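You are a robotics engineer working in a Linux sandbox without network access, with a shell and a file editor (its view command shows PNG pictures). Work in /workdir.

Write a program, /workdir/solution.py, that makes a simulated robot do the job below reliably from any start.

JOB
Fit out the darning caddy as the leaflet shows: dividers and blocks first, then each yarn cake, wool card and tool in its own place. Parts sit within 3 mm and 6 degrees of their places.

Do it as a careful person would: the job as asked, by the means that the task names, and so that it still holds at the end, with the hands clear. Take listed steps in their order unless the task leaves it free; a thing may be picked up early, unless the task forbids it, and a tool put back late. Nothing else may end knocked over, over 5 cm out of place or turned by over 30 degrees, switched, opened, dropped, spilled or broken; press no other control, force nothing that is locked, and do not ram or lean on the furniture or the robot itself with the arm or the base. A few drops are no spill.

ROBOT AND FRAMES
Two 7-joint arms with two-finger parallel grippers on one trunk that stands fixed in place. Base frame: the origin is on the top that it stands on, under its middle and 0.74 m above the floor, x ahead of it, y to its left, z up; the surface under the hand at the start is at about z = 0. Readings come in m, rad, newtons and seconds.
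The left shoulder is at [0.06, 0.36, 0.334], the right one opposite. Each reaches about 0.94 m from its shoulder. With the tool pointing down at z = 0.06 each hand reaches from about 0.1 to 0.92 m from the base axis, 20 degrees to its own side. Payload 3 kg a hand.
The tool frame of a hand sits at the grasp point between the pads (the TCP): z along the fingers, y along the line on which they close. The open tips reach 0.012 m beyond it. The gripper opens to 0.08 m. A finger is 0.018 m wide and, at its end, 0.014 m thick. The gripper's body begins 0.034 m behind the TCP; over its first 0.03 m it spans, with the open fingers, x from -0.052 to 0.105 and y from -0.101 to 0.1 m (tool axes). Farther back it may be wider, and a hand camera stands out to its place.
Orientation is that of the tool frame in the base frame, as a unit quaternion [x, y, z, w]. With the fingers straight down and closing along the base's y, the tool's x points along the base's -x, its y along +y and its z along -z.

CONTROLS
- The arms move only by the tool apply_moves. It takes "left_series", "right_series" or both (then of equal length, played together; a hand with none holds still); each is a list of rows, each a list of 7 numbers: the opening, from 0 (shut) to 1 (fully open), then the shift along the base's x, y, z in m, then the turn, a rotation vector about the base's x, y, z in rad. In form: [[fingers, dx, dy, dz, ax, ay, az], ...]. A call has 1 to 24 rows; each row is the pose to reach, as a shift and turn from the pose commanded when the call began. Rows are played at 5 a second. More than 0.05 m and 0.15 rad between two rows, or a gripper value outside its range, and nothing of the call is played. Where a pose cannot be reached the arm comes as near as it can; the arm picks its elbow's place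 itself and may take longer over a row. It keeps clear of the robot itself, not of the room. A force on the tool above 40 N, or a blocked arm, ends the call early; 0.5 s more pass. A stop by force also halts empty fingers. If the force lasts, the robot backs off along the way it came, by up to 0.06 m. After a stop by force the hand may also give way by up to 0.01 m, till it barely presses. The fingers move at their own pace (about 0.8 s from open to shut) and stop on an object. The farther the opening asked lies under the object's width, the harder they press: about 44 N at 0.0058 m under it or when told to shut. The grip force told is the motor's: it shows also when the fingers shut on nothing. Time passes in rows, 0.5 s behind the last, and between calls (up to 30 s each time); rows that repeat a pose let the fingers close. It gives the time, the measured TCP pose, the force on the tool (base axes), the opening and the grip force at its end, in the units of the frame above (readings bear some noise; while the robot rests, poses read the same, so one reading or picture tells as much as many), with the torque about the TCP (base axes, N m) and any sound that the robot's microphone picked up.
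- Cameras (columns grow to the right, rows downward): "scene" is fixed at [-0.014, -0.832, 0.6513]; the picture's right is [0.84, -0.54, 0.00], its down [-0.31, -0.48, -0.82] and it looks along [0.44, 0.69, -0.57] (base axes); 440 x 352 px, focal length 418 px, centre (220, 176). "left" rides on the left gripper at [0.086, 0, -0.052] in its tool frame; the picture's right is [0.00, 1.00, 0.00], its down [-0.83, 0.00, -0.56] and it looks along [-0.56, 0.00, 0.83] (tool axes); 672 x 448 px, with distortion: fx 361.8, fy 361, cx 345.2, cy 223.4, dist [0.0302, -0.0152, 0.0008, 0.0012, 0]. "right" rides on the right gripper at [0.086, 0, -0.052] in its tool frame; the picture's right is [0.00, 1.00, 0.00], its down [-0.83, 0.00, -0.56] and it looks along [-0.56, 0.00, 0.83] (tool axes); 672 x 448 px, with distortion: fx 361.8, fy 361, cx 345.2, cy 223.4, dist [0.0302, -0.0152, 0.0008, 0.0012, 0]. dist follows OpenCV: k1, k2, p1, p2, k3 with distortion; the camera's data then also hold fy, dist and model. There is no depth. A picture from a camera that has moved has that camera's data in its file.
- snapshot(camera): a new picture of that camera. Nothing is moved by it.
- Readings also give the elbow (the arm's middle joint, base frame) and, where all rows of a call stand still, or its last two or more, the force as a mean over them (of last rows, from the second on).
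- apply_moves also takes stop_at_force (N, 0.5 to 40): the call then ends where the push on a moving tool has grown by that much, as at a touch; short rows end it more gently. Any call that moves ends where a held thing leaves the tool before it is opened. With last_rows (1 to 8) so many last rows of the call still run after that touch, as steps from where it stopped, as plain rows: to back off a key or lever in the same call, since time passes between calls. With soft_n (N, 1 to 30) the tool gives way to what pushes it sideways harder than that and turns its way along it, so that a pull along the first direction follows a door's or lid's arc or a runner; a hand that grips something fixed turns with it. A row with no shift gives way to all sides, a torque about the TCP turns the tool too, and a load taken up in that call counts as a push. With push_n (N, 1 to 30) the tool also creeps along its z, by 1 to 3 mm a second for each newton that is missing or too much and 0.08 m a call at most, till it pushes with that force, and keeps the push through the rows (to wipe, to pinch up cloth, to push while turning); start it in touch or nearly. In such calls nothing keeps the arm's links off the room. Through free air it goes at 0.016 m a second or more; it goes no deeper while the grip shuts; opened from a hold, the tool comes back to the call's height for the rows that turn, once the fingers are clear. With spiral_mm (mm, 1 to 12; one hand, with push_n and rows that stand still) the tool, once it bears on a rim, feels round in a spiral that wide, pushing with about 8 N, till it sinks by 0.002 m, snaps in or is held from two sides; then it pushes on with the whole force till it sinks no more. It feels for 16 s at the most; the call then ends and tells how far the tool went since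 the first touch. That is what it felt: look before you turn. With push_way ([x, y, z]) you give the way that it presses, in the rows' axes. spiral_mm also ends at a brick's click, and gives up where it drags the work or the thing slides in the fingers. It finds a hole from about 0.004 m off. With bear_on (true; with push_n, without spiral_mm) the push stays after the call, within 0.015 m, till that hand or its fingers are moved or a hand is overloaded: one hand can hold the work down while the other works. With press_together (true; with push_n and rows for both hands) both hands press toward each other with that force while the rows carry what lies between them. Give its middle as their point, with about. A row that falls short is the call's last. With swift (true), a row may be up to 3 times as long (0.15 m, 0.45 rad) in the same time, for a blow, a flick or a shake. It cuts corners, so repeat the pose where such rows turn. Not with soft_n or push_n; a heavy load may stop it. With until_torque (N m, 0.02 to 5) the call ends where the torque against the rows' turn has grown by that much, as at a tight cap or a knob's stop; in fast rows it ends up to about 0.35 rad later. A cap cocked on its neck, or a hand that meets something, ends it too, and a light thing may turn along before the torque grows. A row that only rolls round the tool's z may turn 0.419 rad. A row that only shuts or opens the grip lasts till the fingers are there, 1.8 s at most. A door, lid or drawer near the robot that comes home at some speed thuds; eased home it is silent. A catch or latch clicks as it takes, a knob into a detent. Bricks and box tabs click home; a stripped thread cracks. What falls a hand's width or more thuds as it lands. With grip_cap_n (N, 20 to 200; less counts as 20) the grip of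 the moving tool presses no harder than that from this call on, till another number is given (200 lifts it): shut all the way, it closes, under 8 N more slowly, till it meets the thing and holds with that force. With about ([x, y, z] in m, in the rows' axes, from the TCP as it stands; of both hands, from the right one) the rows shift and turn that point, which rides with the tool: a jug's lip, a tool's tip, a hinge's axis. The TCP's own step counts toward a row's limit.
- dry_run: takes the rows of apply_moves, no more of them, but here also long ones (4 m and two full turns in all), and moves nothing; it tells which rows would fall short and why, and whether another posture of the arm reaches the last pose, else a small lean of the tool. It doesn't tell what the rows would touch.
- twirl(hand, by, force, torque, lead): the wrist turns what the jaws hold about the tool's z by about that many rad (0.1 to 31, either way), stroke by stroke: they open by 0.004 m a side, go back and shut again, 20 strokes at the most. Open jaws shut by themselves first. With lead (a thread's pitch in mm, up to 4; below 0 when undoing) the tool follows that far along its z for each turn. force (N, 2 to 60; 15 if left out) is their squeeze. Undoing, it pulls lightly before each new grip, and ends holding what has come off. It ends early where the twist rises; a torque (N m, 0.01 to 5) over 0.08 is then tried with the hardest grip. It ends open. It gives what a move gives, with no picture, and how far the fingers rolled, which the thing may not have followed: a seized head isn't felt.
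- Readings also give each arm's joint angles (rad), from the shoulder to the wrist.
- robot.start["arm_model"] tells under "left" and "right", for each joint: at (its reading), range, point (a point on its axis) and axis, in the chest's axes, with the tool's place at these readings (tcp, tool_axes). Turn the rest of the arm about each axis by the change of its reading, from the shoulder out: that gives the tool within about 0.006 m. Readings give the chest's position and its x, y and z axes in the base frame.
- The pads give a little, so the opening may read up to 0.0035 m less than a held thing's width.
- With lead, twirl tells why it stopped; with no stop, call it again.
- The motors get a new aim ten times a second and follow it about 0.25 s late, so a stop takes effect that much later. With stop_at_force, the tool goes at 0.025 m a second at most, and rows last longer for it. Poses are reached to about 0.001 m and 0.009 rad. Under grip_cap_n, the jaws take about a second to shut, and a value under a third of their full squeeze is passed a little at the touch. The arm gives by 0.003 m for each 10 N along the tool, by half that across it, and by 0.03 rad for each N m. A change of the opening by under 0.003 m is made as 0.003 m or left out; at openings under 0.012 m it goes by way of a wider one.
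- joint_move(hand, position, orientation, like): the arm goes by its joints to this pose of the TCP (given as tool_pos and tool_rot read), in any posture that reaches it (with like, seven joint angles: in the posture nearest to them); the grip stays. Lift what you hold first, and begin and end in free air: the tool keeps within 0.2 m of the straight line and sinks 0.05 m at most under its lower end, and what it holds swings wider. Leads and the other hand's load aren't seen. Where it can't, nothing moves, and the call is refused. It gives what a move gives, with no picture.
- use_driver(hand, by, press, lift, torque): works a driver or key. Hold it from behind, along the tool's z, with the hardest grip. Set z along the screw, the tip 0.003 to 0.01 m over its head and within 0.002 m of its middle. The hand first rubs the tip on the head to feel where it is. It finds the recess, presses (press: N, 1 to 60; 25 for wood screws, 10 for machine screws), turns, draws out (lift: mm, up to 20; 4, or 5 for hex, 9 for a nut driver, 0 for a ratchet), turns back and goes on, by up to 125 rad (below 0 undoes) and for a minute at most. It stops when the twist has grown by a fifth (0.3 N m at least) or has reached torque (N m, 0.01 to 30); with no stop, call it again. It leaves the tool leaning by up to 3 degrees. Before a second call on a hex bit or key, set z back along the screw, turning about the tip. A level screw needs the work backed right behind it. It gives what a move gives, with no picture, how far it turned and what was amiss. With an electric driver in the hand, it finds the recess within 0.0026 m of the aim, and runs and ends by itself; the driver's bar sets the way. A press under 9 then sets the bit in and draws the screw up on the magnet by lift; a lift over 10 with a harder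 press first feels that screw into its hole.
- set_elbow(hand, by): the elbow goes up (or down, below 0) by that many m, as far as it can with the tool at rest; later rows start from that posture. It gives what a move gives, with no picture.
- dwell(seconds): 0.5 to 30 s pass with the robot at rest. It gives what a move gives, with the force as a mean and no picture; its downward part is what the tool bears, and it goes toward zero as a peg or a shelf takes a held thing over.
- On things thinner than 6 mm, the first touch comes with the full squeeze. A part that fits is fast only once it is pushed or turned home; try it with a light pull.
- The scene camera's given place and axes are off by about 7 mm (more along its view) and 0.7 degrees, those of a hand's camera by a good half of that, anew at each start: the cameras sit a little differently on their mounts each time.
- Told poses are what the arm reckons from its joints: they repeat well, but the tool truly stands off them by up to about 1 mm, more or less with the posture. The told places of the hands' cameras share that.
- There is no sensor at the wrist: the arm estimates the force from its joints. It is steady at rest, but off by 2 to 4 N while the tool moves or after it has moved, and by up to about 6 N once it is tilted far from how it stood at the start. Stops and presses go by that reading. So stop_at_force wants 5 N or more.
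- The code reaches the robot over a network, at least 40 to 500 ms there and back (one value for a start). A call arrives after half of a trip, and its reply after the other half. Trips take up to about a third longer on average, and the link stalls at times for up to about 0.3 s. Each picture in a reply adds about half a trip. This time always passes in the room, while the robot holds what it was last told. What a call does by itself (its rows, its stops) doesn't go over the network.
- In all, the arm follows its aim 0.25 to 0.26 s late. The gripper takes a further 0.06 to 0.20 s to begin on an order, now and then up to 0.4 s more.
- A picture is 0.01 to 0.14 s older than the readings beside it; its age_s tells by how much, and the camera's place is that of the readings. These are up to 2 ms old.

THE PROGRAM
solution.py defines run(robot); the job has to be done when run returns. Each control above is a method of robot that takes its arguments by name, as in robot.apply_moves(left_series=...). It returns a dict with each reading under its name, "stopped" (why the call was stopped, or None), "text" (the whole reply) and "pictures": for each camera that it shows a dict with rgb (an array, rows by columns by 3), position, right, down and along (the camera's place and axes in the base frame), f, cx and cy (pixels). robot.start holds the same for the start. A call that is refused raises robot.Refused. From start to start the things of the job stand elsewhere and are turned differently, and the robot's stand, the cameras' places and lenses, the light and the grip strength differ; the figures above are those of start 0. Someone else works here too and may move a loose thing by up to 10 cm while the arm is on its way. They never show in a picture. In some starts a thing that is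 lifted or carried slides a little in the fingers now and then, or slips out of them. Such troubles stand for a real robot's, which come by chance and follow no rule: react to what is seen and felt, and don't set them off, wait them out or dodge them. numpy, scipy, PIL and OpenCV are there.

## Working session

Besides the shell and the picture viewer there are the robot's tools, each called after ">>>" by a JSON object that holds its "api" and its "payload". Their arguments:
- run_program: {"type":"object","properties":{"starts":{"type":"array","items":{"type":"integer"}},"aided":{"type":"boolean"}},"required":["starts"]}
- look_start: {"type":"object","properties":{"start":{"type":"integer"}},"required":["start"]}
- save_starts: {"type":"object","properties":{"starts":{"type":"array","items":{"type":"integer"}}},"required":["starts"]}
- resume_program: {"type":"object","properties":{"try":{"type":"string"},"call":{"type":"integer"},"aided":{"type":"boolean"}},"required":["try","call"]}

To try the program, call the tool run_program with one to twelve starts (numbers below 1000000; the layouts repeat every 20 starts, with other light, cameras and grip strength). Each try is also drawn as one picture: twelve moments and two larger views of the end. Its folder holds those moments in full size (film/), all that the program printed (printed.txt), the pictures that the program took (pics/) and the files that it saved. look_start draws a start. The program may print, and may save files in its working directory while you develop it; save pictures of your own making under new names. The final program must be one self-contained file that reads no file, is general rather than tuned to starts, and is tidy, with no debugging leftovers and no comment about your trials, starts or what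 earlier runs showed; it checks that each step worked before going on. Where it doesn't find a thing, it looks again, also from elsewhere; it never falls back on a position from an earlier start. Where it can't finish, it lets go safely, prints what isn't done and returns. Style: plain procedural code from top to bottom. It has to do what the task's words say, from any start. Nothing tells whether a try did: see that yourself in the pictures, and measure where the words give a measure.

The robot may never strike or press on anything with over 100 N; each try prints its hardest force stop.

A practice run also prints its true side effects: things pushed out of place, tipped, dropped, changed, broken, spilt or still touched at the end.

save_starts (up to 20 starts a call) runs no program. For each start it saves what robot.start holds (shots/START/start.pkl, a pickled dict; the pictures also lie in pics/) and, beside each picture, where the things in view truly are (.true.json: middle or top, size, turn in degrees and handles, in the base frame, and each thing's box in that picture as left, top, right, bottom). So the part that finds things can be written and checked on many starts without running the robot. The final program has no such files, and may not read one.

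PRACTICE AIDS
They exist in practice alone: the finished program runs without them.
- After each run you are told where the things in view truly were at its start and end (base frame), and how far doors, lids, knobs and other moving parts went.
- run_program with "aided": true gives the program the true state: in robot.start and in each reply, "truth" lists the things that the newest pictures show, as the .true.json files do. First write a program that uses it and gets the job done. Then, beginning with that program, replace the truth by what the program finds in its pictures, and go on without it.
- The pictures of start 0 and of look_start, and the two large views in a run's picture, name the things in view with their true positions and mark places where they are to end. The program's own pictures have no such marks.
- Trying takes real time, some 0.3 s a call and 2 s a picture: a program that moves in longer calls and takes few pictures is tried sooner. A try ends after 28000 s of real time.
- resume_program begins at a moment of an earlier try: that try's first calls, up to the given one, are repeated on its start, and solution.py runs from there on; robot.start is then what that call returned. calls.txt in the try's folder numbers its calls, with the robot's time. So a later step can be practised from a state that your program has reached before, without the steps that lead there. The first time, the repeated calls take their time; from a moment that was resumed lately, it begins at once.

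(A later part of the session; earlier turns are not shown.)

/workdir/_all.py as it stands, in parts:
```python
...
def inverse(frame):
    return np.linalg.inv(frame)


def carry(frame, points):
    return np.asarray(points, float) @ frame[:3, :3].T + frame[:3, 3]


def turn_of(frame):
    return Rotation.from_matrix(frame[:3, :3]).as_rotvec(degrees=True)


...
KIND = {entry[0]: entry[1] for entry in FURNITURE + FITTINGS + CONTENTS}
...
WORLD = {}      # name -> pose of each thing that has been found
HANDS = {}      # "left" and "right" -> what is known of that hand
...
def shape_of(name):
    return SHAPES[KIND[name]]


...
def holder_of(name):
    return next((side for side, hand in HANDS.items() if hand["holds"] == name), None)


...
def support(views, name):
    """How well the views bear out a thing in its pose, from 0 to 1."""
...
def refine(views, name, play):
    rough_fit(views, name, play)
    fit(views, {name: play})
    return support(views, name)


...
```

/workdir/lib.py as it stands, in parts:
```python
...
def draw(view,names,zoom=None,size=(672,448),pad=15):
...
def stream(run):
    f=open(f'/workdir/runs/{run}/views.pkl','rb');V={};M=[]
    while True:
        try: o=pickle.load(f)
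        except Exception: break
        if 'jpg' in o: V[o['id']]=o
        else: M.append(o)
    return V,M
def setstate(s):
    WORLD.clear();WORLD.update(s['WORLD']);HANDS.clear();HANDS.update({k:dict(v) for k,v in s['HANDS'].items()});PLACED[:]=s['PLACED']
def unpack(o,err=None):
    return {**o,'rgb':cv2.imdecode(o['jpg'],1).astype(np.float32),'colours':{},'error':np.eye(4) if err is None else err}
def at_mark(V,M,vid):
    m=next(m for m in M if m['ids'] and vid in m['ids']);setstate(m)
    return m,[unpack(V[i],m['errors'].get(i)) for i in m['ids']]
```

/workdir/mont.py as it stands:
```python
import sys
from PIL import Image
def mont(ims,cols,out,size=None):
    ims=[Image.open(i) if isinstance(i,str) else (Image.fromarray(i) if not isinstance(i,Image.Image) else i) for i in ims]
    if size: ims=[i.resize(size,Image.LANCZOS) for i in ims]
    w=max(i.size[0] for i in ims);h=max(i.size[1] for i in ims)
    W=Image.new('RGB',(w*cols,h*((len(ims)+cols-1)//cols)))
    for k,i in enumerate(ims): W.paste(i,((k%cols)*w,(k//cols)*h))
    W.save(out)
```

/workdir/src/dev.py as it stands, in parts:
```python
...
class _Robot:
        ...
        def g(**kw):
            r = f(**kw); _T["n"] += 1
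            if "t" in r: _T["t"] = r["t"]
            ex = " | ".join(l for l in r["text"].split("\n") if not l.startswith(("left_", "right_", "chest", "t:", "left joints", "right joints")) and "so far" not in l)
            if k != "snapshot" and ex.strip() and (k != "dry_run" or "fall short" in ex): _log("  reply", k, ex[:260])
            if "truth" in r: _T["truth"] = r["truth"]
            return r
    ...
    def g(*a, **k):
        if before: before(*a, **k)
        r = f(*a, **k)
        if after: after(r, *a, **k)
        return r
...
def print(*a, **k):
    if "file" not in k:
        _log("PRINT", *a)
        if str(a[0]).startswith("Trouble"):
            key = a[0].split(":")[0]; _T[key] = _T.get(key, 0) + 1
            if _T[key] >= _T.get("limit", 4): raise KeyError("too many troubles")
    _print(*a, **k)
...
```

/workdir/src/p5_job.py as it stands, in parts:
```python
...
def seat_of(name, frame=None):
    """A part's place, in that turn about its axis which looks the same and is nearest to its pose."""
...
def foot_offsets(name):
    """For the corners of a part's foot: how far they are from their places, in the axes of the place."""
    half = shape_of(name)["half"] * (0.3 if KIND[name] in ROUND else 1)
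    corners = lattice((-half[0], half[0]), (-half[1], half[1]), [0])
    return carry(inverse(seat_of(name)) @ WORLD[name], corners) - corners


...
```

>>> {"api": "run_program", "payload": {"starts": [131,132,133,136,137,139], "aided": true}}

```text
start 131: the program ran to its end; ended at 1438 s after 638 calls; force stops 0; side effects: none; picture: runs/031_start131/film.png
truly, at the start (base frame, m): long divider middle [0.378, 0.36, 0.039], turned -90.0 degrees; short divider middle [0.34, 0.36, 0.038], turned -90.0 degrees; short divider middle [0.302, 0.36, 0.038], turned -90.0 degrees; yarn cake middle [0.481, 0.489, 0.033], turned -55.0 degrees; yarn cake middle [0.561, 0.387, 0.033], turned 32.0 degrees; yarn cake middle [0.533, 0.232, 0.033], turned 31.0 degrees; slotted block middle [0.526, 0.146, 0.031], turned 35.0 degrees; drilled block middle [0.527, 0.037, 0.031], turned 74.0 degrees; small darning mushroom middle [0.46, -0.37, 0.051], turned 85.0 degrees; darning wool card middle [0.474, -0.251, 0.044], turned -90.0 degrees; darning wool card middle [0.474, -0.119, 0.044], turned -90.0 degrees; darning wool card middle [0.474, -0.185, 0.044], turned -90.0 degrees; short loom pick middle [0.345, -0.236, 0.058], turned -90.0 degrees; short crochet hook middle [0.345, -0.104, 0.058], turned -90.0 degrees; latch hook middle [0.345, -0.192, 0.058], turned -90.0 degrees; needle case middle [0.345, -0.148, 0.05], turned -90.0 degrees
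truly, at the end (base frame, m): long divider middle [0.355, 0.07, 0.043], turned -90.0 degrees; short divider middle [0.355, 0.04, 0.042], turned 180.0 degrees; short divider middle [0.355, 0.1, 0.042], turned 180.0 degrees; yarn cake middle [0.387, 0.13, 0.041], turned -176.0 degrees; yarn cake middle [0.387, 0.07, 0.041], turned 62.0 degrees; yarn cake middle [0.387, 0.011, 0.041], turned 60.0 degrees; slotted block middle [0.324, 0.13, 0.039], turned 90.0 degrees; drilled block middle [0.323, 0.01, 0.039], turned -90.0 degrees; small darning mushroom middle [0.324, 0.07, 0.059], turned -145.0 degrees; darning wool card middle [0.474, -0.251, 0.044], turned -90.0 degrees; darning wool card middle [0.475, -0.119, 0.044], turned -90.0 degrees; darning wool card middle [0.408, -0.208, 0.012], turned -169.0 degrees; short loom pick middle [0.345, -0.236, 0.058], turned -90.0 degrees; short crochet hook middle [0.345, -0.104, 0.058], turned -90.0 degrees; latch hook middle [0.345, -0.192, 0.058], turned -90.0 degrees; needle case middle [0.345, -0.148, 0.05], turned -90.0 degrees
Trouble with the mushroom: the mushroom was dropped for a test.
Trouble with the green card: the green card was dropped for a test.
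Trouble with the green card: neither hand can take the green card as it lies.
Trouble with the green card: neither hand can take the green card as it lies.
Trouble with the green card: neither hand can take the green card as it lies.
ble with the {name}: {error}.")
    ~~~~~^^^^^^^^^^^^^^^^^^^^^^^^^^^^^^^^^^^^^^
  File "solution.py", line 2085, in print
    if _T[key] >= _T.get("limit", 4): raise KeyError("too many troubles")
                                      ^^^^^^^^^^^^^^^^^^^^^^^^^^^^^^^^^^^
KeyError: 'too many troubles'

start 132: the program ran to its end; ended at 1121 s after 548 calls; force stops 0; side effects: none; picture: runs/031_start132/film.png
truly, at the start (base frame, m): long divider middle [0.378, 0.31, 0.039], turned -90.0 degrees; short divider middle [0.34, 0.31, 0.038], turned -90.0 degrees; short divider middle [0.302, 0.31, 0.038], turned -90.0 degrees; yarn cake middle [0.581, 0.337, 0.029], turned 58.0 degrees; yarn cake middle [0.497, 0.42, 0.033], turned -80.0 degrees; yarn cake middle [0.49, 0.146, 0.033], turned -12.0 degrees; slotted block middle [0.5, 0.07, 0.031], turned -90.0 degrees; drilled block middle [0.484, -0.034, 0.031], turned 28.0 degrees; small darning mushroom middle [0.444, -0.406, 0.051], turned -109.0 degrees; darning wool card middle [0.474, -0.301, 0.044], turned -90.0 degrees; darning wool card middle [0.474, -0.169, 0.044], turned -90.0 degrees; darning wool card middle [0.474, -0.235, 0.044], turned -90.0 degrees; short loom pick middle [0.345, -0.286, 0.058], turned -90.0 degrees; short crochet hook middle [0.345, -0.154, 0.058], turned -90.0 degrees; latch hook middle [0.345, -0.242, 0.058], turned -90.0 degrees; needle case middle [0.345, -0.198, 0.05], turned -90.0 degrees
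truly, at the end (base frame, m): long divider middle [0.355, 0.021, 0.043], turned -90.0 degrees; short divider middle [0.355, -0.01, 0.042], turned -180.0 degrees; short divider middle [0.355, 0.05, 0.042], turned 180.0 degrees; yarn cake middle [0.581, 0.337, 0.029], turned 58.0 degrees; yarn cake middle [0.386, 0.02, 0.041], turned -50.0 degrees; yarn cake middle [0.385, -0.039, 0.041], turned 25.0 degrees; slotted block middle [0.323, 0.08, 0.039], turned -90.0 degrees; drilled block middle [0.323, -0.04, 0.039], turned -90.0 degrees; small darning mushroom middle [0.444, -0.406, 0.051], turned -109.0 degrees; darning wool card middle [0.474, -0.301, 0.044], turned -90.0 degrees; darning wool card middle [0.474, -0.169, 0.044], turned -90.0 degrees; darning wool card middle [0.474, -0.235, 0.044], turned -90.0 degrees; short loom pick middle [0.345, -0.286, 0.058], turned -90.0 degrees; short crochet hook middle [0.345, -0.154, 0.058], turned -90.0 degrees; latch hook middle [0.345, -0.242, 0.058], turned -90.0 degrees; needle case middle [0.345, -0.198, 0.05], turned -90.0 degrees
Trouble with the red cake: the red cake was dropped for a test.
Trouble with the red cake: neither hand can take the red cake as it lies.
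Trouble with the red cake: neither hand can take the red cake as it lies.
Trouble with the red cake: neither hand can take the red cake as it lies.
ble with the {name}: {error}.")
    ~~~~~^^^^^^^^^^^^^^^^^^^^^^^^^^^^^^^^^^^^^^
  File "solution.py", line 2085, in print
    if _T[key] >= _T.get("limit", 4): raise KeyError("too many troubles")
                                      ^^^^^^^^^^^^^^^^^^^^^^^^^^^^^^^^^^^
KeyError: 'too many troubles'

start 133: the program ran to its end; ended at 1804 s after 872 calls; force stops 0; side effects: none; picture: runs/031_start133/film.png
truly, at the start (base frame, m): long divider middle [0.378, 0.31, 0.039], turned -90.0 degrees; short divider middle [0.34, 0.31, 0.038], turned -90.0 degrees; short divider middle [0.302, 0.31, 0.038], turned -90.0 degrees; yarn cake middle [0.508, 0.278, 0.033], turned 150.0 degrees; yarn cake middle [0.5, 0.384, 0.033], turned 38.0 degrees; yarn cake middle [0.494, 0.195, 0.033], turned 59.0 degrees; slotted block middle [0.488, 0.106, 0.031], turned -32.0 degrees; drilled block middle [0.509, -0.055, 0.031], turned 76.0 degrees; small darning mushroom middle [0.443, -0.42, 0.051], turned -26.0 degrees; darning wool card middle [0.474, -0.301, 0.044], turned -90.0 degrees; darning wool card middle [0.474, -0.169, 0.044], turned -90.0 degrees; darning wool card middle [0.474, -0.235, 0.044], turned -90.0 degrees; short loom pick middle [0.345, -0.286, 0.058], turned -90.0 degrees; short crochet hook middle [0.345, -0.154, 0.058], turned -90.0 degrees; latch hook middle [0.345, -0.242, 0.058], turned -90.0 degrees; needle case middle [0.345, -0.198, 0.05], turned -90.0 degrees
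truly, at the end (base frame, m): long divider middle [0.355, 0.02, 0.043], turned -90.0 degrees; short divider middle [0.355, -0.009, 0.042], turned -180.0 degrees; short divider middle [0.355, 0.05, 0.042], turned 180.0 degrees; yarn cake middle [0.387, 0.08, 0.041], turned 55.0 degrees; yarn cake middle [0.386, 0.02, 0.041], turned 68.0 degrees; yarn cake middle [0.385, -0.039, 0.041], turned 89.0 degrees; slotted block middle [0.323, 0.081, 0.039], turned -90.0 degrees; drilled block middle [0.323, -0.039, 0.039], turned -90.0 degrees; small darning mushroom middle [0.324, 0.021, 0.059], turned 119.0 degrees; darning wool card middle [0.305, 0.081, 0.072], turned -89.0 degrees; darning wool card middle [0.324, 0.081, 0.072], turned -90.0 degrees; darning wool card middle [0.343, 0.081, 0.072], turned -90.0 degrees; short loom pick middle [0.337, -0.052, 0.08], turned -90.0 degrees; short crochet hook middle [0.309, -0.026, 0.08], turned -90.0 degrees; latch hook middle [0.309, -0.052, 0.08], turned -89.0 degrees; needle case middle [0.338, -0.026, 0.072], turned -88.0 degrees
Trouble with the yellow cake: the yellow cake was dropped for a test.
Trouble with the blue card: the blue card was dropped for a test.
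Trouble with the needle case: the needle case was dropped for a test.
All parts are in their places.

start 136: the program ran to its end; ended at 1189 s after 585 calls; force stops 0; side effects: none; picture: runs/031_start136/film.png
truly, at the start (base frame, m): long divider middle [0.378, 0.31, 0.039], turned -90.0 degrees; short divider middle [0.34, 0.31, 0.038], turned -90.0 degrees; short divider middle [0.302, 0.31, 0.038], turned -90.0 degrees; yarn cake middle [0.559, 0.323, 0.033], turned 80.0 degrees; yarn cake middle [0.506, 0.41, 0.033], turned -132.0 degrees; yarn cake middle [0.421, 0.166, 0.033], turned 116.0 degrees; slotted block middle [0.502, 0.228, 0.031], turned 170.0 degrees; drilled block middle [0.508, -0.082, 0.031], turned 25.0 degrees; small darning mushroom middle [0.384, -0.426, 0.051], turned 1.0 degrees; darning wool card middle [0.473, -0.301, 0.044], turned -90.0 degrees; darning wool card middle [0.473, -0.169, 0.044], turned -90.0 degrees; darning wool card middle [0.473, -0.235, 0.044], turned -90.0 degrees; short loom pick middle [0.345, -0.286, 0.058], turned -90.0 degrees; short crochet hook middle [0.345, -0.154, 0.058], turned -90.0 degrees; latch hook middle [0.345, -0.242, 0.058], turned -90.0 degrees; needle case middle [0.345, -0.198, 0.05], turned -90.0 degrees
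truly, at the end (base frame, m): long divider middle [0.355, 0.02, 0.043], turned -90.0 degrees; short divider middle [0.355, 0.05, 0.042], turned 180.0 degrees; short divider middle [0.355, -0.01, 0.042], turned -180.0 degrees; yarn cake middle [0.387, 0.079, 0.041], turned -17.0 degrees; yarn cake middle [0.388, 0.02, 0.041], turned 93.0 degrees; yarn cake middle [0.386, -0.04, 0.041], turned 154.0 degrees; slotted block middle [0.323, 0.08, 0.039], turned 90.0 degrees; drilled block middle [0.323, -0.04, 0.039], turned -90.0 degrees; small darning mushroom middle [0.323, 0.02, 0.059], turned 171.0 degrees; darning wool card middle [0.473, -0.301, 0.044], turned -90.0 degrees; darning wool card middle [0.473, -0.169, 0.044], turned -90.0 degrees; darning wool card middle [0.461, -0.079, 0.031], turned 6.0 degrees; short loom pick middle [0.345, -0.286, 0.058], turned -90.0 degrees; short crochet hook middle [0.345, -0.154, 0.058], turned -90.0 degrees; latch hook middle [0.345, -0.242, 0.058], turned -90.0 degrees; needle case middle [0.345, -0.198, 0.05], turned -90.0 degrees
Trouble with the green card: the green card was dropped for a test.
Trouble with the green card: neither hand can take the green card as it lies.
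Trouble with the green card: neither hand can take the green card as it lies.
Trouble with the green card: neither hand can take the green card as it lies.
ble with the {name}: {error}.")
    ~~~~~^^^^^^^^^^^^^^^^^^^^^^^^^^^^^^^^^^^^^^
  File "solution.py", line 2085, in print
    if _T[key] >= _T.get("limit", 4): raise KeyError("too many troubles")
                                      ^^^^^^^^^^^^^^^^^^^^^^^^^^^^^^^^^^^
KeyError: 'too many troubles'

start 137: the program ran to its end; ended at 1889 s after 1123 calls; force stops 0; side effects: none; picture: runs/031_start137/film.png
truly, at the start (base frame, m): long divider middle [0.328, 0.41, 0.039], turned -90.0 degrees; short divider middle [0.29, 0.41, 0.038], turned -90.0 degrees; short divider middle [0.252, 0.41, 0.038], turned -90.0 degrees; yarn cake middle [0.42, 0.377, 0.033], turned -105.0 degrees; yarn cake middle [0.507, 0.488, 0.033], turned -45.0 degrees; yarn cake middle [0.392, 0.26, 0.033], turned -80.0 degrees; slotted block middle [0.472, 0.2, 0.031], turned -100.0 degrees; drilled block middle [0.448, 0.02, 0.031], turned -138.0 degrees; small darning mushroom middle [0.492, -0.194, 0.051], turned 174.0 degrees; darning wool card middle [0.424, -0.201, 0.044], turned -90.0 degrees; darning wool card middle [0.424, -0.069, 0.044], turned -90.0 degrees; darning wool card middle [0.424, -0.135, 0.044], turned -90.0 degrees; short loom pick middle [0.295, -0.186, 0.058], turned -90.0 degrees; short crochet hook middle [0.295, -0.054, 0.058], turned -90.0 degrees; latch hook middle [0.295, -0.142, 0.058], turned -90.0 degrees; needle case middle [0.295, -0.098, 0.05], turned -90.0 degrees
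truly, at the end (base frame, m): long divider middle [0.305, 0.12, 0.043], turned -90.0 degrees; short divider middle [0.305, 0.091, 0.042], turned -180.0 degrees; short divider middle [0.306, 0.15, 0.042], turned -180.0 degrees; yarn cake middle [0.337, 0.18, 0.041], turned 158.0 degrees; yarn cake middle [0.338, 0.12, 0.041], turned -30.0 degrees; yarn cake middle [0.336, 0.061, 0.041], turned -50.0 degrees; slotted block middle [0.273, 0.181, 0.039], turned -90.0 degrees; drilled block middle [0.273, 0.061, 0.039], turned -90.0 degrees; small darning mushroom middle [0.274, 0.122, 0.059], turned -64.0 degrees; darning wool card middle [0.253, 0.181, 0.072], turned -90.0 degrees; darning wool card middle [0.275, 0.182, 0.072], turned -90.0 degrees; darning wool card middle [0.294, 0.181, 0.072], turned -90.0 degrees; short loom pick middle [0.287, 0.048, 0.08], turned -90.0 degrees; short crochet hook middle [0.26, 0.075, 0.08], turned -101.0 degrees; latch hook middle [0.259, 0.048, 0.08], turned -91.0 degrees; needle case middle [0.287, 0.074, 0.072], turned -90.0 degrees
Trouble with the mushroom: the mushroom was dropped for a test.
Trouble with the green card: the green card was dropped for a test.
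Trouble with the pink card: the pink card was dropped for a test.
Trouble with the latch hook: the latch hook was dropped for a test.
Trouble with the crochet hook: the crochet hook was dropped for a test.
Trouble with the loom pick: the loom pick was dropped for a test.
Trouble with the needle case: the needle case was dropped for a test.
All parts are in their places.

start 139: the program ran to its end; ended at 2076 s after 1052 calls; force stops 0; side effects: none; picture: runs/031_start139/film.png
truly, at the start (base frame, m): yarn cake middle [0.416, 0.309, 0.033], turned 119.0 degrees; yarn cake middle [0.455, 0.41, 0.033], turned 119.0 degrees; yarn cake middle [0.449, 0.116, 0.033], turned 135.0 degrees; slotted block middle [0.438, 0.028, 0.031], turned -70.0 degrees; drilled block middle [0.476, -0.136, 0.031], turned -88.0 degrees; small darning mushroom middle [0.385, -0.479, 0.051], turned 36.0 degrees; darning wool card middle [0.423, -0.351, 0.044], turned -90.0 degrees; darning wool card middle [0.423, -0.219, 0.044], turned -90.0 degrees; darning wool card middle [0.423, -0.285, 0.044], turned -90.0 degrees; short loom pick middle [0.295, -0.336, 0.058], turned -90.0 degrees; short crochet hook middle [0.295, -0.204, 0.058], turned -90.0 degrees; latch hook middle [0.295, -0.292, 0.058], turned -90.0 degrees; needle case middle [0.295, -0.248, 0.05], turned -90.0 degrees; caddy leaflet middle [0.625, -0.03, 0.133], turned -90.0 degrees; card stand middle [0.425, -0.285, 0.021], turned -90.0 degrees; black project board middle [0.335, -0.03, 0.005], turned -90.0 degrees
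truly, at the end (base frame, m): long divider middle [0.305, -0.03, 0.043], turned -90.0 degrees; short divider middle [0.305, -0.06, 0.042], turned 0.0 degrees; short divider middle [0.305, 0.0, 0.042], turned -180.0 degrees; yarn cake middle [0.337, 0.03, 0.041], turned 28.0 degrees; yarn cake middle [0.337, -0.031, 0.041], turned -9.0 degrees; yarn cake middle [0.336, -0.09, 0.041], turned 177.0 degrees; slotted block middle [0.274, 0.03, 0.039], turned -89.0 degrees; drilled block middle [0.272, -0.09, 0.039], turned -90.0 degrees; small darning mushroom middle [0.274, -0.03, 0.059], turned -171.0 degrees; darning wool card middle [0.256, 0.029, 0.072], turned -89.0 degrees; darning wool card middle [0.276, 0.03, 0.072], turned -89.0 degrees; darning wool card middle [0.294, 0.03, 0.072], turned -89.0 degrees; short loom pick middle [0.287, -0.103, 0.08], turned -90.0 degrees; short crochet hook middle [0.258, -0.077, 0.08], turned -90.0 degrees; latch hook middle [0.258, -0.103, 0.08], turned -91.0 degrees; needle case middle [0.286, -0.077, 0.072], turned -89.0 degrees
Trouble with the teal cake: the teal cake was dropped for a test.
Trouble with the red cake: the red cake was dropped for a test.
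Trouble with the green card: the green card was dropped for a test.
Trouble with the blue card: the blue card was dropped for a test.
Trouble with the latch hook: the latch hook was dropped for a test.
All parts are in their places.
```

```bash
cd /workdir && for r in 131 132 136; do echo == $r; grep -E "NOTE|PRINT" runs/031_start$r/trace.txt | tail -12 | cut -c1-200; done; cat sv.py; ls runs/031_start131 runs/031_start131/film | head -50
```

```text
== 131
[500 996s] NOTE confirm green card True [410.0, -209.0, 12.0] tilt 90 truth d=[-2.0, 1.0, -0.0] tilt 90
[500 996s] NOTE again green card True [410.0, -209.0, 12.0] tilt 90 truth d=[-2.0, 1.0, -0.0] tilt 90
[506 1034s] PRINT Trouble with the green card: neither hand can take the green card as it lies.
[544 1130s] NOTE confirm green card True [410.0, -209.0, 12.0] tilt 90 truth d=[-2.0, 1.0, -0.0] tilt 90
[544 1130s] NOTE again green card True [410.0, -209.0, 12.0] tilt 90 truth d=[-2.0, 1.0, -0.0] tilt 90
[550 1168s] PRINT Trouble with the green card: neither hand can take the green card as it lies.
[588 1264s] NOTE confirm green card True [410.0, -209.0, 12.0] tilt 90 truth d=[-2.0, 1.0, -0.0] tilt 90
[588 1264s] NOTE again green card True [410.0, -209.0, 12.0] tilt 90 truth d=[-2.0, 1.0, -0.0] tilt 90
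[594 1303s] PRINT Trouble with the green card: neither hand can take the green card as it lies.
[632 1399s] NOTE confirm green card True [410.0, -209.0, 12.0] tilt 90 truth d=[-2.0, 1.0, -0.0] tilt 90
[632 1399s] NOTE again green card True [410.0, -209.0, 12.0] tilt 90 truth d=[-2.0, 1.0, -0.0] tilt 90
[638 1437s] PRINT Trouble with the green card: neither hand can take the green card as it lies.
== 132
[386 750s] NOTE again red cake True [491.0, 147.0, 33.0] tilt 0 truth d=[0.0, 0.0, -0.0] tilt 0
[386 750s] NOTE both [[-1.1, 0.7, 1.6], [-0.4, -0.5, -0.4]]
[429 843s] PRINT Trouble with the red cake: neither hand can take the red cake as it lies.
[468 932s] NOTE confirm red cake True [383.0, -39.0, 40.0] tilt 1 truth d=[2.0, -0.0, 1.0] tilt 0
[468 932s] NOTE again red cake True [383.0, -39.0, 40.0] tilt 1 truth d=[2.0, -0.0, 1.0] tilt 0
[468 932s] PRINT Trouble with the red cake: neither hand can take the red cake as it lies.
[508 1026s] NOTE confirm red cake True [383.0, -39.0, 40.0] tilt 1 truth d=[2.0, -0.0, 1.0] tilt 0
[508 1026s] NOTE again red cake True [383.0, -39.0, 40.0] tilt 1 truth d=[2.0, -0.0, 1.0] tilt 0
[508 1026s] PRINT Trouble with the red cake: neither hand can take the red cake as it lies.
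[548 1120s] NOTE confirm red cake True [383.0, -39.0, 40.0] tilt 1 truth d=[2.0, -0.0, 1.0] tilt 0
[548 1120s] NOTE again red cake True [383.0, -39.0, 40.0] tilt 1 truth d=[2.0, -0.0, 1.0] tilt 0
[548 1120s] PRINT Trouble with the red cake: neither hand can take the red cake as it lies.
== 136
[464 812s] NOTE confirm green card True [461.0, -81.0, 31.0] tilt 90 truth d=[-0.0, 2.0, -0.0] tilt 90
[464 812s] NOTE again green card True [461.0, -81.0, 31.0] tilt 90 truth d=[-0.0, 2.0, -0.0] tilt 90
[464 812s] PRINT Trouble with the green card: neither hand can take the green card as it lies.
[504 937s] NOTE confirm green card True [461.0, -81.0, 31.0] tilt 90 truth d=[-0.0, 2.0, -0.0] tilt 90
[504 937s] NOTE again green card True [461.0, -81.0, 31.0] tilt 90 truth d=[-0.0, 2.0, -0.0] tilt 90
[504 937s] PRINT Trouble with the green card: neither hand can take the green card as it lies.
[544 1062s] NOTE confirm green card True [461.0, -81.0, 31.0] tilt 90 truth d=[-0.0, 2.0, -0.0] tilt 90
[544 1062s] NOTE again green card True [461.0, -81.0, 31.0] tilt 90 truth d=[-0.0, 2.0, -0.0] tilt 90
[544 1062s] PRINT Trouble with the green card: neither hand can take the green card as it lies.
[585 1189s] NOTE confirm green card True [461.0, -81.0, 31.0] tilt 90 truth d=[-0.0, 2.0, -0.0] tilt 90
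[585 1189s] NOTE again green card True [461.0, -81.0, 31.0] tilt 90 truth d=[-0.0, 2.0, -0.0] tilt 90
[585 1189s] PRINT Trouble with the green card: neither hand can take the green card as it lies.
from lib import *
run=sys.argv[1];V,M=stream(run);out=[]
for a in sys.argv[2:]:
    m,vs=at_mark(V,M,int(a));name=m['tag'].split(' ',1)[1]
    out+=[draw(v,[name,SEAT[name][0]],[name],size=(420,300),pad=40) for v in vs]
mont(out,4,'v/a.png',(420,300))
runs/031_start131:
calls.txt
film
film.png
pics
printed.txt
solution.py
state_132.pkl
state_170.pkl
state_209.pkl
state_249.pkl
state_281.pkl
state_316.pkl
state_354.pkl
state_409.pkl
state_445.pkl
state_500.pkl
state_544.pkl
state_57.pkl
state_588.pkl
state_632.pkl
state_94.pkl
trace.txt
views.pkl

runs/031_start131/film:
00_0s.png
01_36s.png
02_88s.png
03_157s.png
04_221s.png
05_321s.png
06_496s.png
07_685s.png
08_844s.png
09_994s.png
10_1247s.png
11_1438s.png
```

```bash
cd /workdir && awk '/PART red cake/{f=1} f' runs/031_start132/trace.txt | grep -v dry_run | cut -c1-220 | head -40; cat > t9.py <<'EOF'
from lib import *
out=[]
for run,name in (('031_start131','green card'),('031_start136','green card'),('031_start132','red cake')):
    V,M=stream(run); ids=sorted(V)[-3:]
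    setstate(M[-1])
    for i in ids[:2]:
        v=unpack(V[i]); out.append(draw(v,[name],[name],size=(480,340),pad=90))
mont(out,2,'v/a.png',(480,340))
EOF
python3 t9.py
```

```text
[329 607s] PART red cake
[329 607s] NOTE both [[1.9, 0.4, -1.0], [0.8, -0.5, -0.4]]
[333 627s]   joints [[-0.4, -0.5, -0.3], [-0.4, -0.5, -0.3]]
[335 627s] PLAN red cake [489.2 146.2 8.9 yaw 90.5 tilt 0.0] left cost 1.0 open 73.0 rel 63.0 drop 0 final True grip [0.0, 0.0, 44.5] pitch 0 take [479.0, -26.0, 53.0, -3.0, 0.0, 0.0] leave [517.0, -51.0, 61.0, 59.0, 0.0
[338 649s]   still red cake True [490.4 146.4 8.7 yaw 90.2 tilt 0.0] v95 s=0.60
[342 658s]   took op 47.4
[342 658s] NOTE drop at row 0 of 18 [490.0, 146.0, 104.0]
[344 662s] PRINT Trouble with the red cake: the red cake was dropped for a test.
[372 714s]   find red cake True [491.0 146.4 9.0 yaw -36.4 tilt 0.1] 0.76 v 96 8
[386 750s]   find red cake True [490.9 146.5 9.0 yaw -177.2 tilt 0.1] 0.76 v 104 3
[386 750s] NOTE confirm red cake True [491.0, 147.0, 33.0] tilt 0 truth d=[0.0, 0.0, -0.0] tilt 0
[386 750s] NOTE again red cake True [491.0, 147.0, 33.0] tilt 0 truth d=[0.0, 0.0, -0.0] tilt 0
[386 750s] NOTE both [[-1.1, 0.7, 1.6], [-0.4, -0.5, -0.4]]
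[390 771s]   joints [[-0.4, -0.5, -0.3], [-0.4, -0.5, -0.4]]
[392 771s] PLAN red cake [490.9 146.5 9.0 yaw -177.2 tilt 0.1] left cost 1.1 open 73.0 rel 63.0 drop 0 final True grip [0.0, 0.0, 44.5] pitch 0 take [481.0, -26.0, 54.0, -1.0, 0.0, 0.0] leave [517.0, -51.0, 62.0, 61.0, 0
[395 793s]   still red cake True [491.1 147.4 8.7 yaw -177.5 tilt 0.1] v107 s=0.59
[399 802s]   took op 47.300000000000004
[399 802s]   rim 25
[402 808s]   caddy check 0.87
[411 820s]   watcher [388.0, -225.0, 239.0] [22.0, -0.0, -25.0]
[413 820s]   grasp v110 s=0.52 moved [-0.7, 2.0, -0.5] [2.5, 0.5, 0.1]
[413 820s]   meas v110 s=0.58 dx=-1.14 dy=[3.54, 3.52] z=[46.2, 46.9] tilt=4.3 F=[1.0, 0.3, -0.2] lag=[-0.3, 0.1, 0.1] op=47.3 cad=[355.7, 19.9, 8.8],-0.07 gr=[0.4, -0.4, 45.3]
[418 826s]   meas v112 s=0.53 dx=0.11 dy=[0.25, 0.25] z=[28.0, 27.9] tilt=0.4 F=[0.1, 1.4, 1.2] lag=[-0.5, -0.5, 0.0] op=47.3 cad=[355.7, 20.0, 8.7],-0.07 gr=[0.6, -0.2, 45.4]
[422 832s]   meas v114 s=0.46 dx=0.68 dy=[-1.01, -1.01] z=[22.1, 21.9] tilt=0.7 F=[-0.5, 1.0, 0.5] lag=[-0.4, -0.4, -0.2] op=47.3 cad=[355.8, 20.0, 8.8],-0.10 gr=[0.4, 0.4, 45.0]
[423 836s]   sunk True 0 0.6 F [0.5, 0.6, 1.3]
[429 843s]   meas v116 s=0.68 dx=-2.10 dy=[1.22, 1.22] z=[-1.0, -1.0] tilt=0.4 F=[0.1, 1.5, -0.2] lag=[0.3, 0.4, -0.3] op=63.1 cad=[355.5, 19.9, 8.7],-0.04
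[429 843s] PRINT Trouble with the red cake: neither hand can take the red cake as it lies.
[456 908s]   find red cake True [384.1 -38.7 16.1 yaw -129.8 tilt 2.3] 0.63 v 118 8
[468 932s]   find red cake True [383.9 -38.9 16.1 yaw -177.6 tilt 1.0] 0.60 v 126 3
[468 932s] NOTE confirm red cake True [383.0, -39.0, 40.0] tilt 1 truth d=[2.0, -0.0, 1.0] tilt 0
[468 932s] NOTE again red cake True [383.0, -39.0, 40.0] tilt 1 truth d=[2.0, -0.0, 1.0] tilt 0
[468 932s] PRINT Trouble with the red cake: neither hand can take the red cake as it lies.
[496 1002s]   find red cake True [382.6 -38.4 17.0 yaw -27.8 tilt 4.3] 0.62 v 129 8
[508 1026s]   find red cake True [383.8 -38.8 16.5 yaw 61.9 tilt 1.1] 0.61 v 137 3
[508 1026s] NOTE confirm red cake True [383.0, -39.0, 40.0] tilt 1 truth d=[2.0, -0.0, 1.0] tilt 0
[508 1026s] NOTE again red cake True [383.0, -39.0, 40.0] tilt 1 truth d=[2.0, -0.0, 1.0] tilt 0
[508 1026s] PRINT Trouble with the red cake: neither hand can take the red cake as it lies.
[536 1096s]   find red cake True [384.7 -41.9 16.7 yaw 25.2 tilt 4.7] 0.60 v 140 8
[548 1120s]   find red cake True [384.0 -38.9 16.1 yaw -0.3 tilt 1.3] 0.59 v 148 3
[548 1120s] NOTE confirm red cake True [383.0, -39.0, 40.0] tilt 1 truth d=[2.0, -0.0, 1.0] tilt 0
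```

View /workdir/v/a.png

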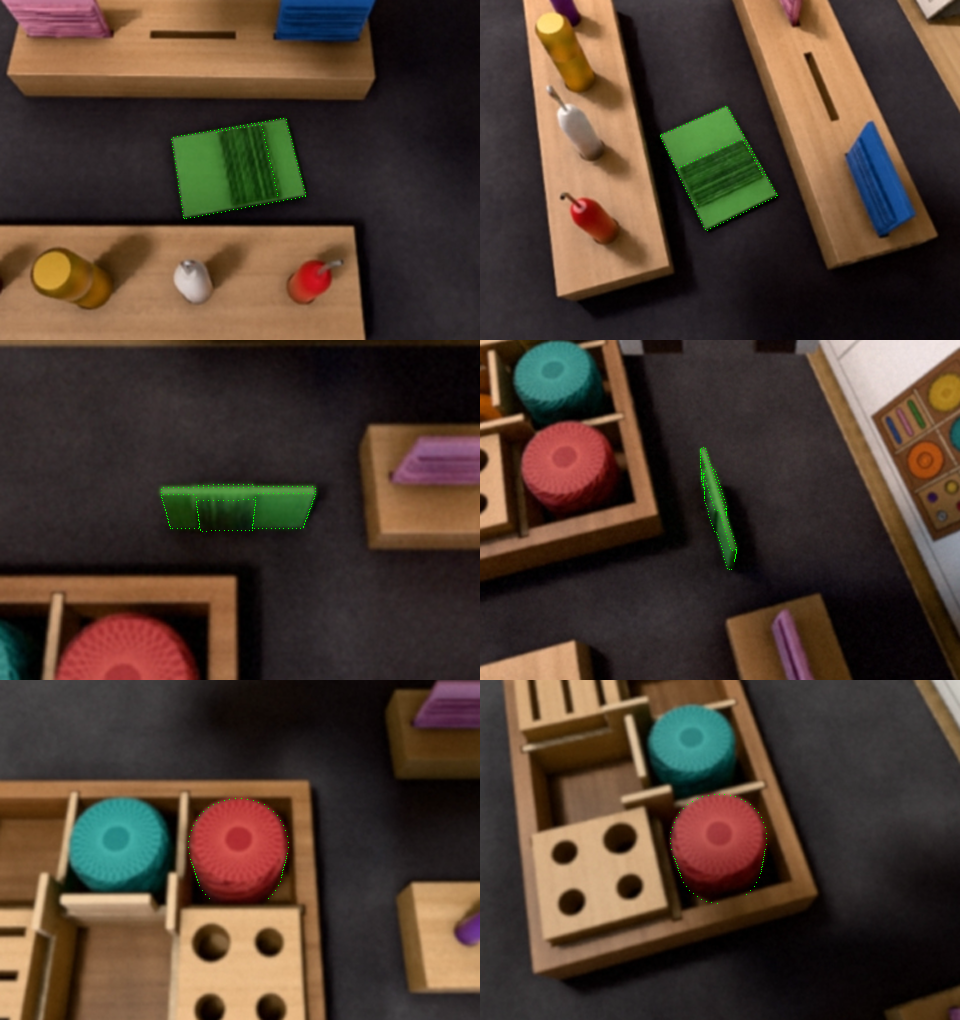

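```bash
cd /workdir && cat > t8.py <<'EOF'
from lib import *
import collections
rows=collections.defaultdict(list)
for run in sorted(glob.glob('runs/02[78]_*')+glob.glob('runs/03[01]_*')):
    run=run[5:]
    V,M=stream(run); last=None; first=None
    for m in M:
        if not m['tag'].startswith('measure'): continue
        name=m['tag'][8:]; setstate(m); side=holder_of(name)
        if side:
            hand=HANDS[side]; g=hand['grasp']@hand['plan']['grip']   # change in tool frame
            last=(name,turn_of(g),g[:3,3],hand['tool'].copy(),m['ids'][0],hand['plan']['grip'],foot_offsets(name).mean(0))
        elif last and last[0]==name:
            e=inverse(seat_of(name))@WORLD[name]; mid=shape_of(name)['middle']; off=WORLD[name][:3,:3]@(carry(e,mid)-mid)
            loc=last[3][:3,:3].T@off
            rows[KIND[name]].append((run,name,last[4],*last[1],*last[2],*loc[:2])); last=None
for k,r in rows.items():
    a=np.array([x[3:] for x in r]); print(k,len(r),'roll,pitch,yaw,x,y,z,endx,endy  mean',a.mean(0),'sd',a.std(0), 'corr roll/endy',round(np.corrcoef(a[:,0],a[:,7])[0,1],2),'pitch/endx',round(np.corrcoef(a[:,1],a[:,6])[0,1],2))
for x in sorted(rows['cake']+rows['mushroom'],key=lambda x:-np.hypot(*x[-2:]))[:16]: print(x[:3],np.array(x[3:]))
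EOF
python3 t8.py
```

```text
long divider 27 roll,pitch,yaw,x,y,z,endx,endy  mean [ 0.01 -0.15 -0.   -0.28  0.12  0.09  0.11  0.04] sd [0.2  0.35 0.13 0.87 0.86 3.05 0.31 0.25] corr roll/endy 0.34 pitch/endx 0.2
short divider 54 roll,pitch,yaw,x,y,z,endx,endy  mean [-0.09 -0.39 -0.06  0.47  0.06 -0.01  0.06  0.06] sd [0.24 0.81 0.16 1.62 0.97 1.74 0.3  0.38] corr roll/endy -0.03 pitch/endx -0.32
slotted block 26 roll,pitch,yaw,x,y,z,endx,endy  mean [-0.01 -0.02  0.02 -0.5   0.18  0.39  0.04  0.07] sd [0.22 0.17 0.12 0.7  0.57 0.76 0.38 0.51] corr roll/endy -0.07 pitch/endx -0.19
drilled block 26 roll,pitch,yaw,x,y,z,endx,endy  mean [ 0.04 -0.   -0.   -0.37  0.15  0.65 -0.15 -0.06] sd [0.22 0.31 0.12 1.5  1.09 1.85 0.26 0.28] corr roll/endy -0.06 pitch/endx -0.35
cake 79 roll,pitch,yaw,x,y,z,endx,endy  mean [ 0.01 -1.55 -0.01  0.21  0.11 -0.18  0.54  0.04] sd [0.38 1.17 0.08 0.99 0.41 2.02 0.69 0.45] corr roll/endy 0.21 pitch/endx -0.32
mushroom 25 roll,pitch,yaw,x,y,z,endx,endy  mean [-0.26 -0.53  0.03  0.2   0.14 -1.2   0.1  -0.11] sd [0.6  0.94 0.1  2.04 0.71 1.06 0.73 0.48] corr roll/endy 0.27 pitch/endx -0.48
card 66 roll,pitch,yaw,x,y,z,endx,endy  mean [-0.09  0.11  0.09  0.21  0.18 -1.86  0.16 -0.32] sd [0.85 0.53 0.29 0.94 1.02 1.37 0.64 1.75] corr roll/endy -0.28 pitch/endx -0.14
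tool 66 roll,pitch,yaw,x,y,z,endx,endy  mean [ 0.01  0.84  0.   -0.32  0.08  0.47 -0.19 -0.01] sd [0.5  1.06 0.14 1.32 0.82 1.04 0.55 0.29] corr roll/endy 0.32 pitch/endx -0.39
needle case 22 roll,pitch,yaw,x,y,z,endx,endy  mean [ 0.06  0.57 -0.04 -0.57  0.08  0.68 -0.31 -0.03] sd [0.35 0.3  0.08 1.1  0.73 1.52 0.41 0.33] corr roll/endy 0.47 pitch/endx -0.56
('027_start103', 'yellow cake', 119) [-0.31 -2.32  0.06 -1.   -0.69  0.59  2.82 -0.52]
('030_start104', 'mushroom', 270) [-0.02 -2.94  0.14 -3.79 -0.03  0.4   2.75 -0.34]
('030_start115', 'yellow cake', 108) [-0.11 -2.47  0.04 -3.05 -0.13  8.75  2.1  -0.23]
('031_start132', 'red cake', 114) [ 0.23 -3.11 -0.07  0.25  0.45  0.49  2.06 -0.25]
('028_start101', 'red cake', 94) [-0.03 -5.48 -0.06  2.43  0.17 -0.89  1.92 -0.3 ]
('030_start115', 'yellow cake', 121) [-0.22 -2.7   0.08  0.52 -0.54  0.35  1.86 -0.5 ]
('030_start119', 'yellow cake', 146) [-0.91 -2.6  -0.13 -0.1   0.32  0.41  1.86 -0.38]
('031_start133', 'red cake', 87) [ 0.41 -3.16 -0.03  0.7   0.55  0.48  1.84 -0.09]
('028_start123', 'yellow cake', 105) [-0.05 -1.54 -0.02  0.06 -0.44  1.43  1.68  0.26]
('028_start106', 'red cake', 92) [-0.29 -1.25 -0.11  0.45 -0.37  1.03  0.18  1.4 ]
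('027_start103', 'red cake', 103) [ 0.2  -3.45 -0.    1.26 -0.24  0.89  1.39  0.21]
('031_start132', 'teal cake', 91) [ 0.03 -1.74 -0.17  0.07  0.08 -3.11  1.35 -0.33]
('027_start108', 'mushroom', 118) [-0.38  0.78 -0.04  0.55 -0.31 -0.69 -1.36 -0.29]
('030_start104', 'red cake', 222) [-0.63 -1.7  -0.06 -2.52  1.22  0.52  1.27 -0.53]
('031_start137', 'mushroom', 127) [-0.95 -1.09  0.01  1.08  0.96 -1.42  0.16 -1.36]
('027_start108', 'teal cake', 83) [ 0.46 -2.03 -0.04  1.75 -0.36  1.05  1.24  0.53]
```

```bash
cd /workdir && grep -n -i "cake" src/p1_shapes.py && cat > t9.py <<'EOF'
from lib import *
out=[]
for run,vid in (('031_start132',112),('028_start101',92),('027_start103',117)):
    V,M=stream(run); m,vs=at_mark(V,M,vid); name=m['tag'][8:]; side=holder_of(name); hand=HANDS[side]
    out+=[draw(v,[name],[name],size=(380,300),pad=12) for v in vs]
    s0=[round(support([v],name),2) for v in vs]; g=hand['grasp']@hand['plan']['grip']
    WORLD[name]=hand['tool']@inverse(hand['plan']['grip'])
    for _ in range(3): refine(vs,name,(2.5,0.8,2.5,0.1,0.1,0.1))
    g2=inverse(hand['tool'])@WORLD[name]@hand['plan']['grip']
    print(run,s0,turn_of(g),g[:3,3],'->',[round(support([v],name),2) for v in vs],turn_of(g2),g2[:3,3],foot_offsets(name).mean(0))
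    out+=[draw(v,[name],[name],size=(380,300),pad=12) for v in vs]
mont(out,4,'v/a.png',(380,300))
EOF
python3 t9.py
```

```text
235:    "cake": lathe_shape([(0, 0), (22.5, 0), (24.5, 4), (24.5, 44), (22.5, 48), (0, 48)],
257:    *[(f"{colour} cake", "cake", colour, "caddy", pose((32, y, CADDY_FLOOR)))
270:ROUND = ("cake", "mushroom", "tool", "needle case")
031_start132 [np.float64(0.52), np.float64(0.47)] [-0.14 -4.03 -0.06] [-0.36  0.54  0.84] -> [np.float64(0.42), np.float64(0.51)] [ 0.01 -0.02  0.  ] [-1.38  0.48 -1.76] [ 0.78 -1.55 30.62]
028_start101 [np.float64(0.49), np.float64(0.59)] [ 0.12 -5.47 -0.07] [ 2.51 -0.16 -0.79] -> [np.float64(0.47), np.float64(0.59)] [-0.02  0.02  0.01] [-0.22 -0.21 -1.26] [-2.03 -0.57 28.66]
027_start103 [np.float64(0.75), np.float64(0.47)] [-0.06 -2.47  0.05] [-1.22 -0.82  1.04] -> [np.float64(0.54), np.float64(0.65)] [-0.02  0.02 -0.  ] [-1.1  -0.87 -1.83] [-1.82 -0.2  30.5 ]
```

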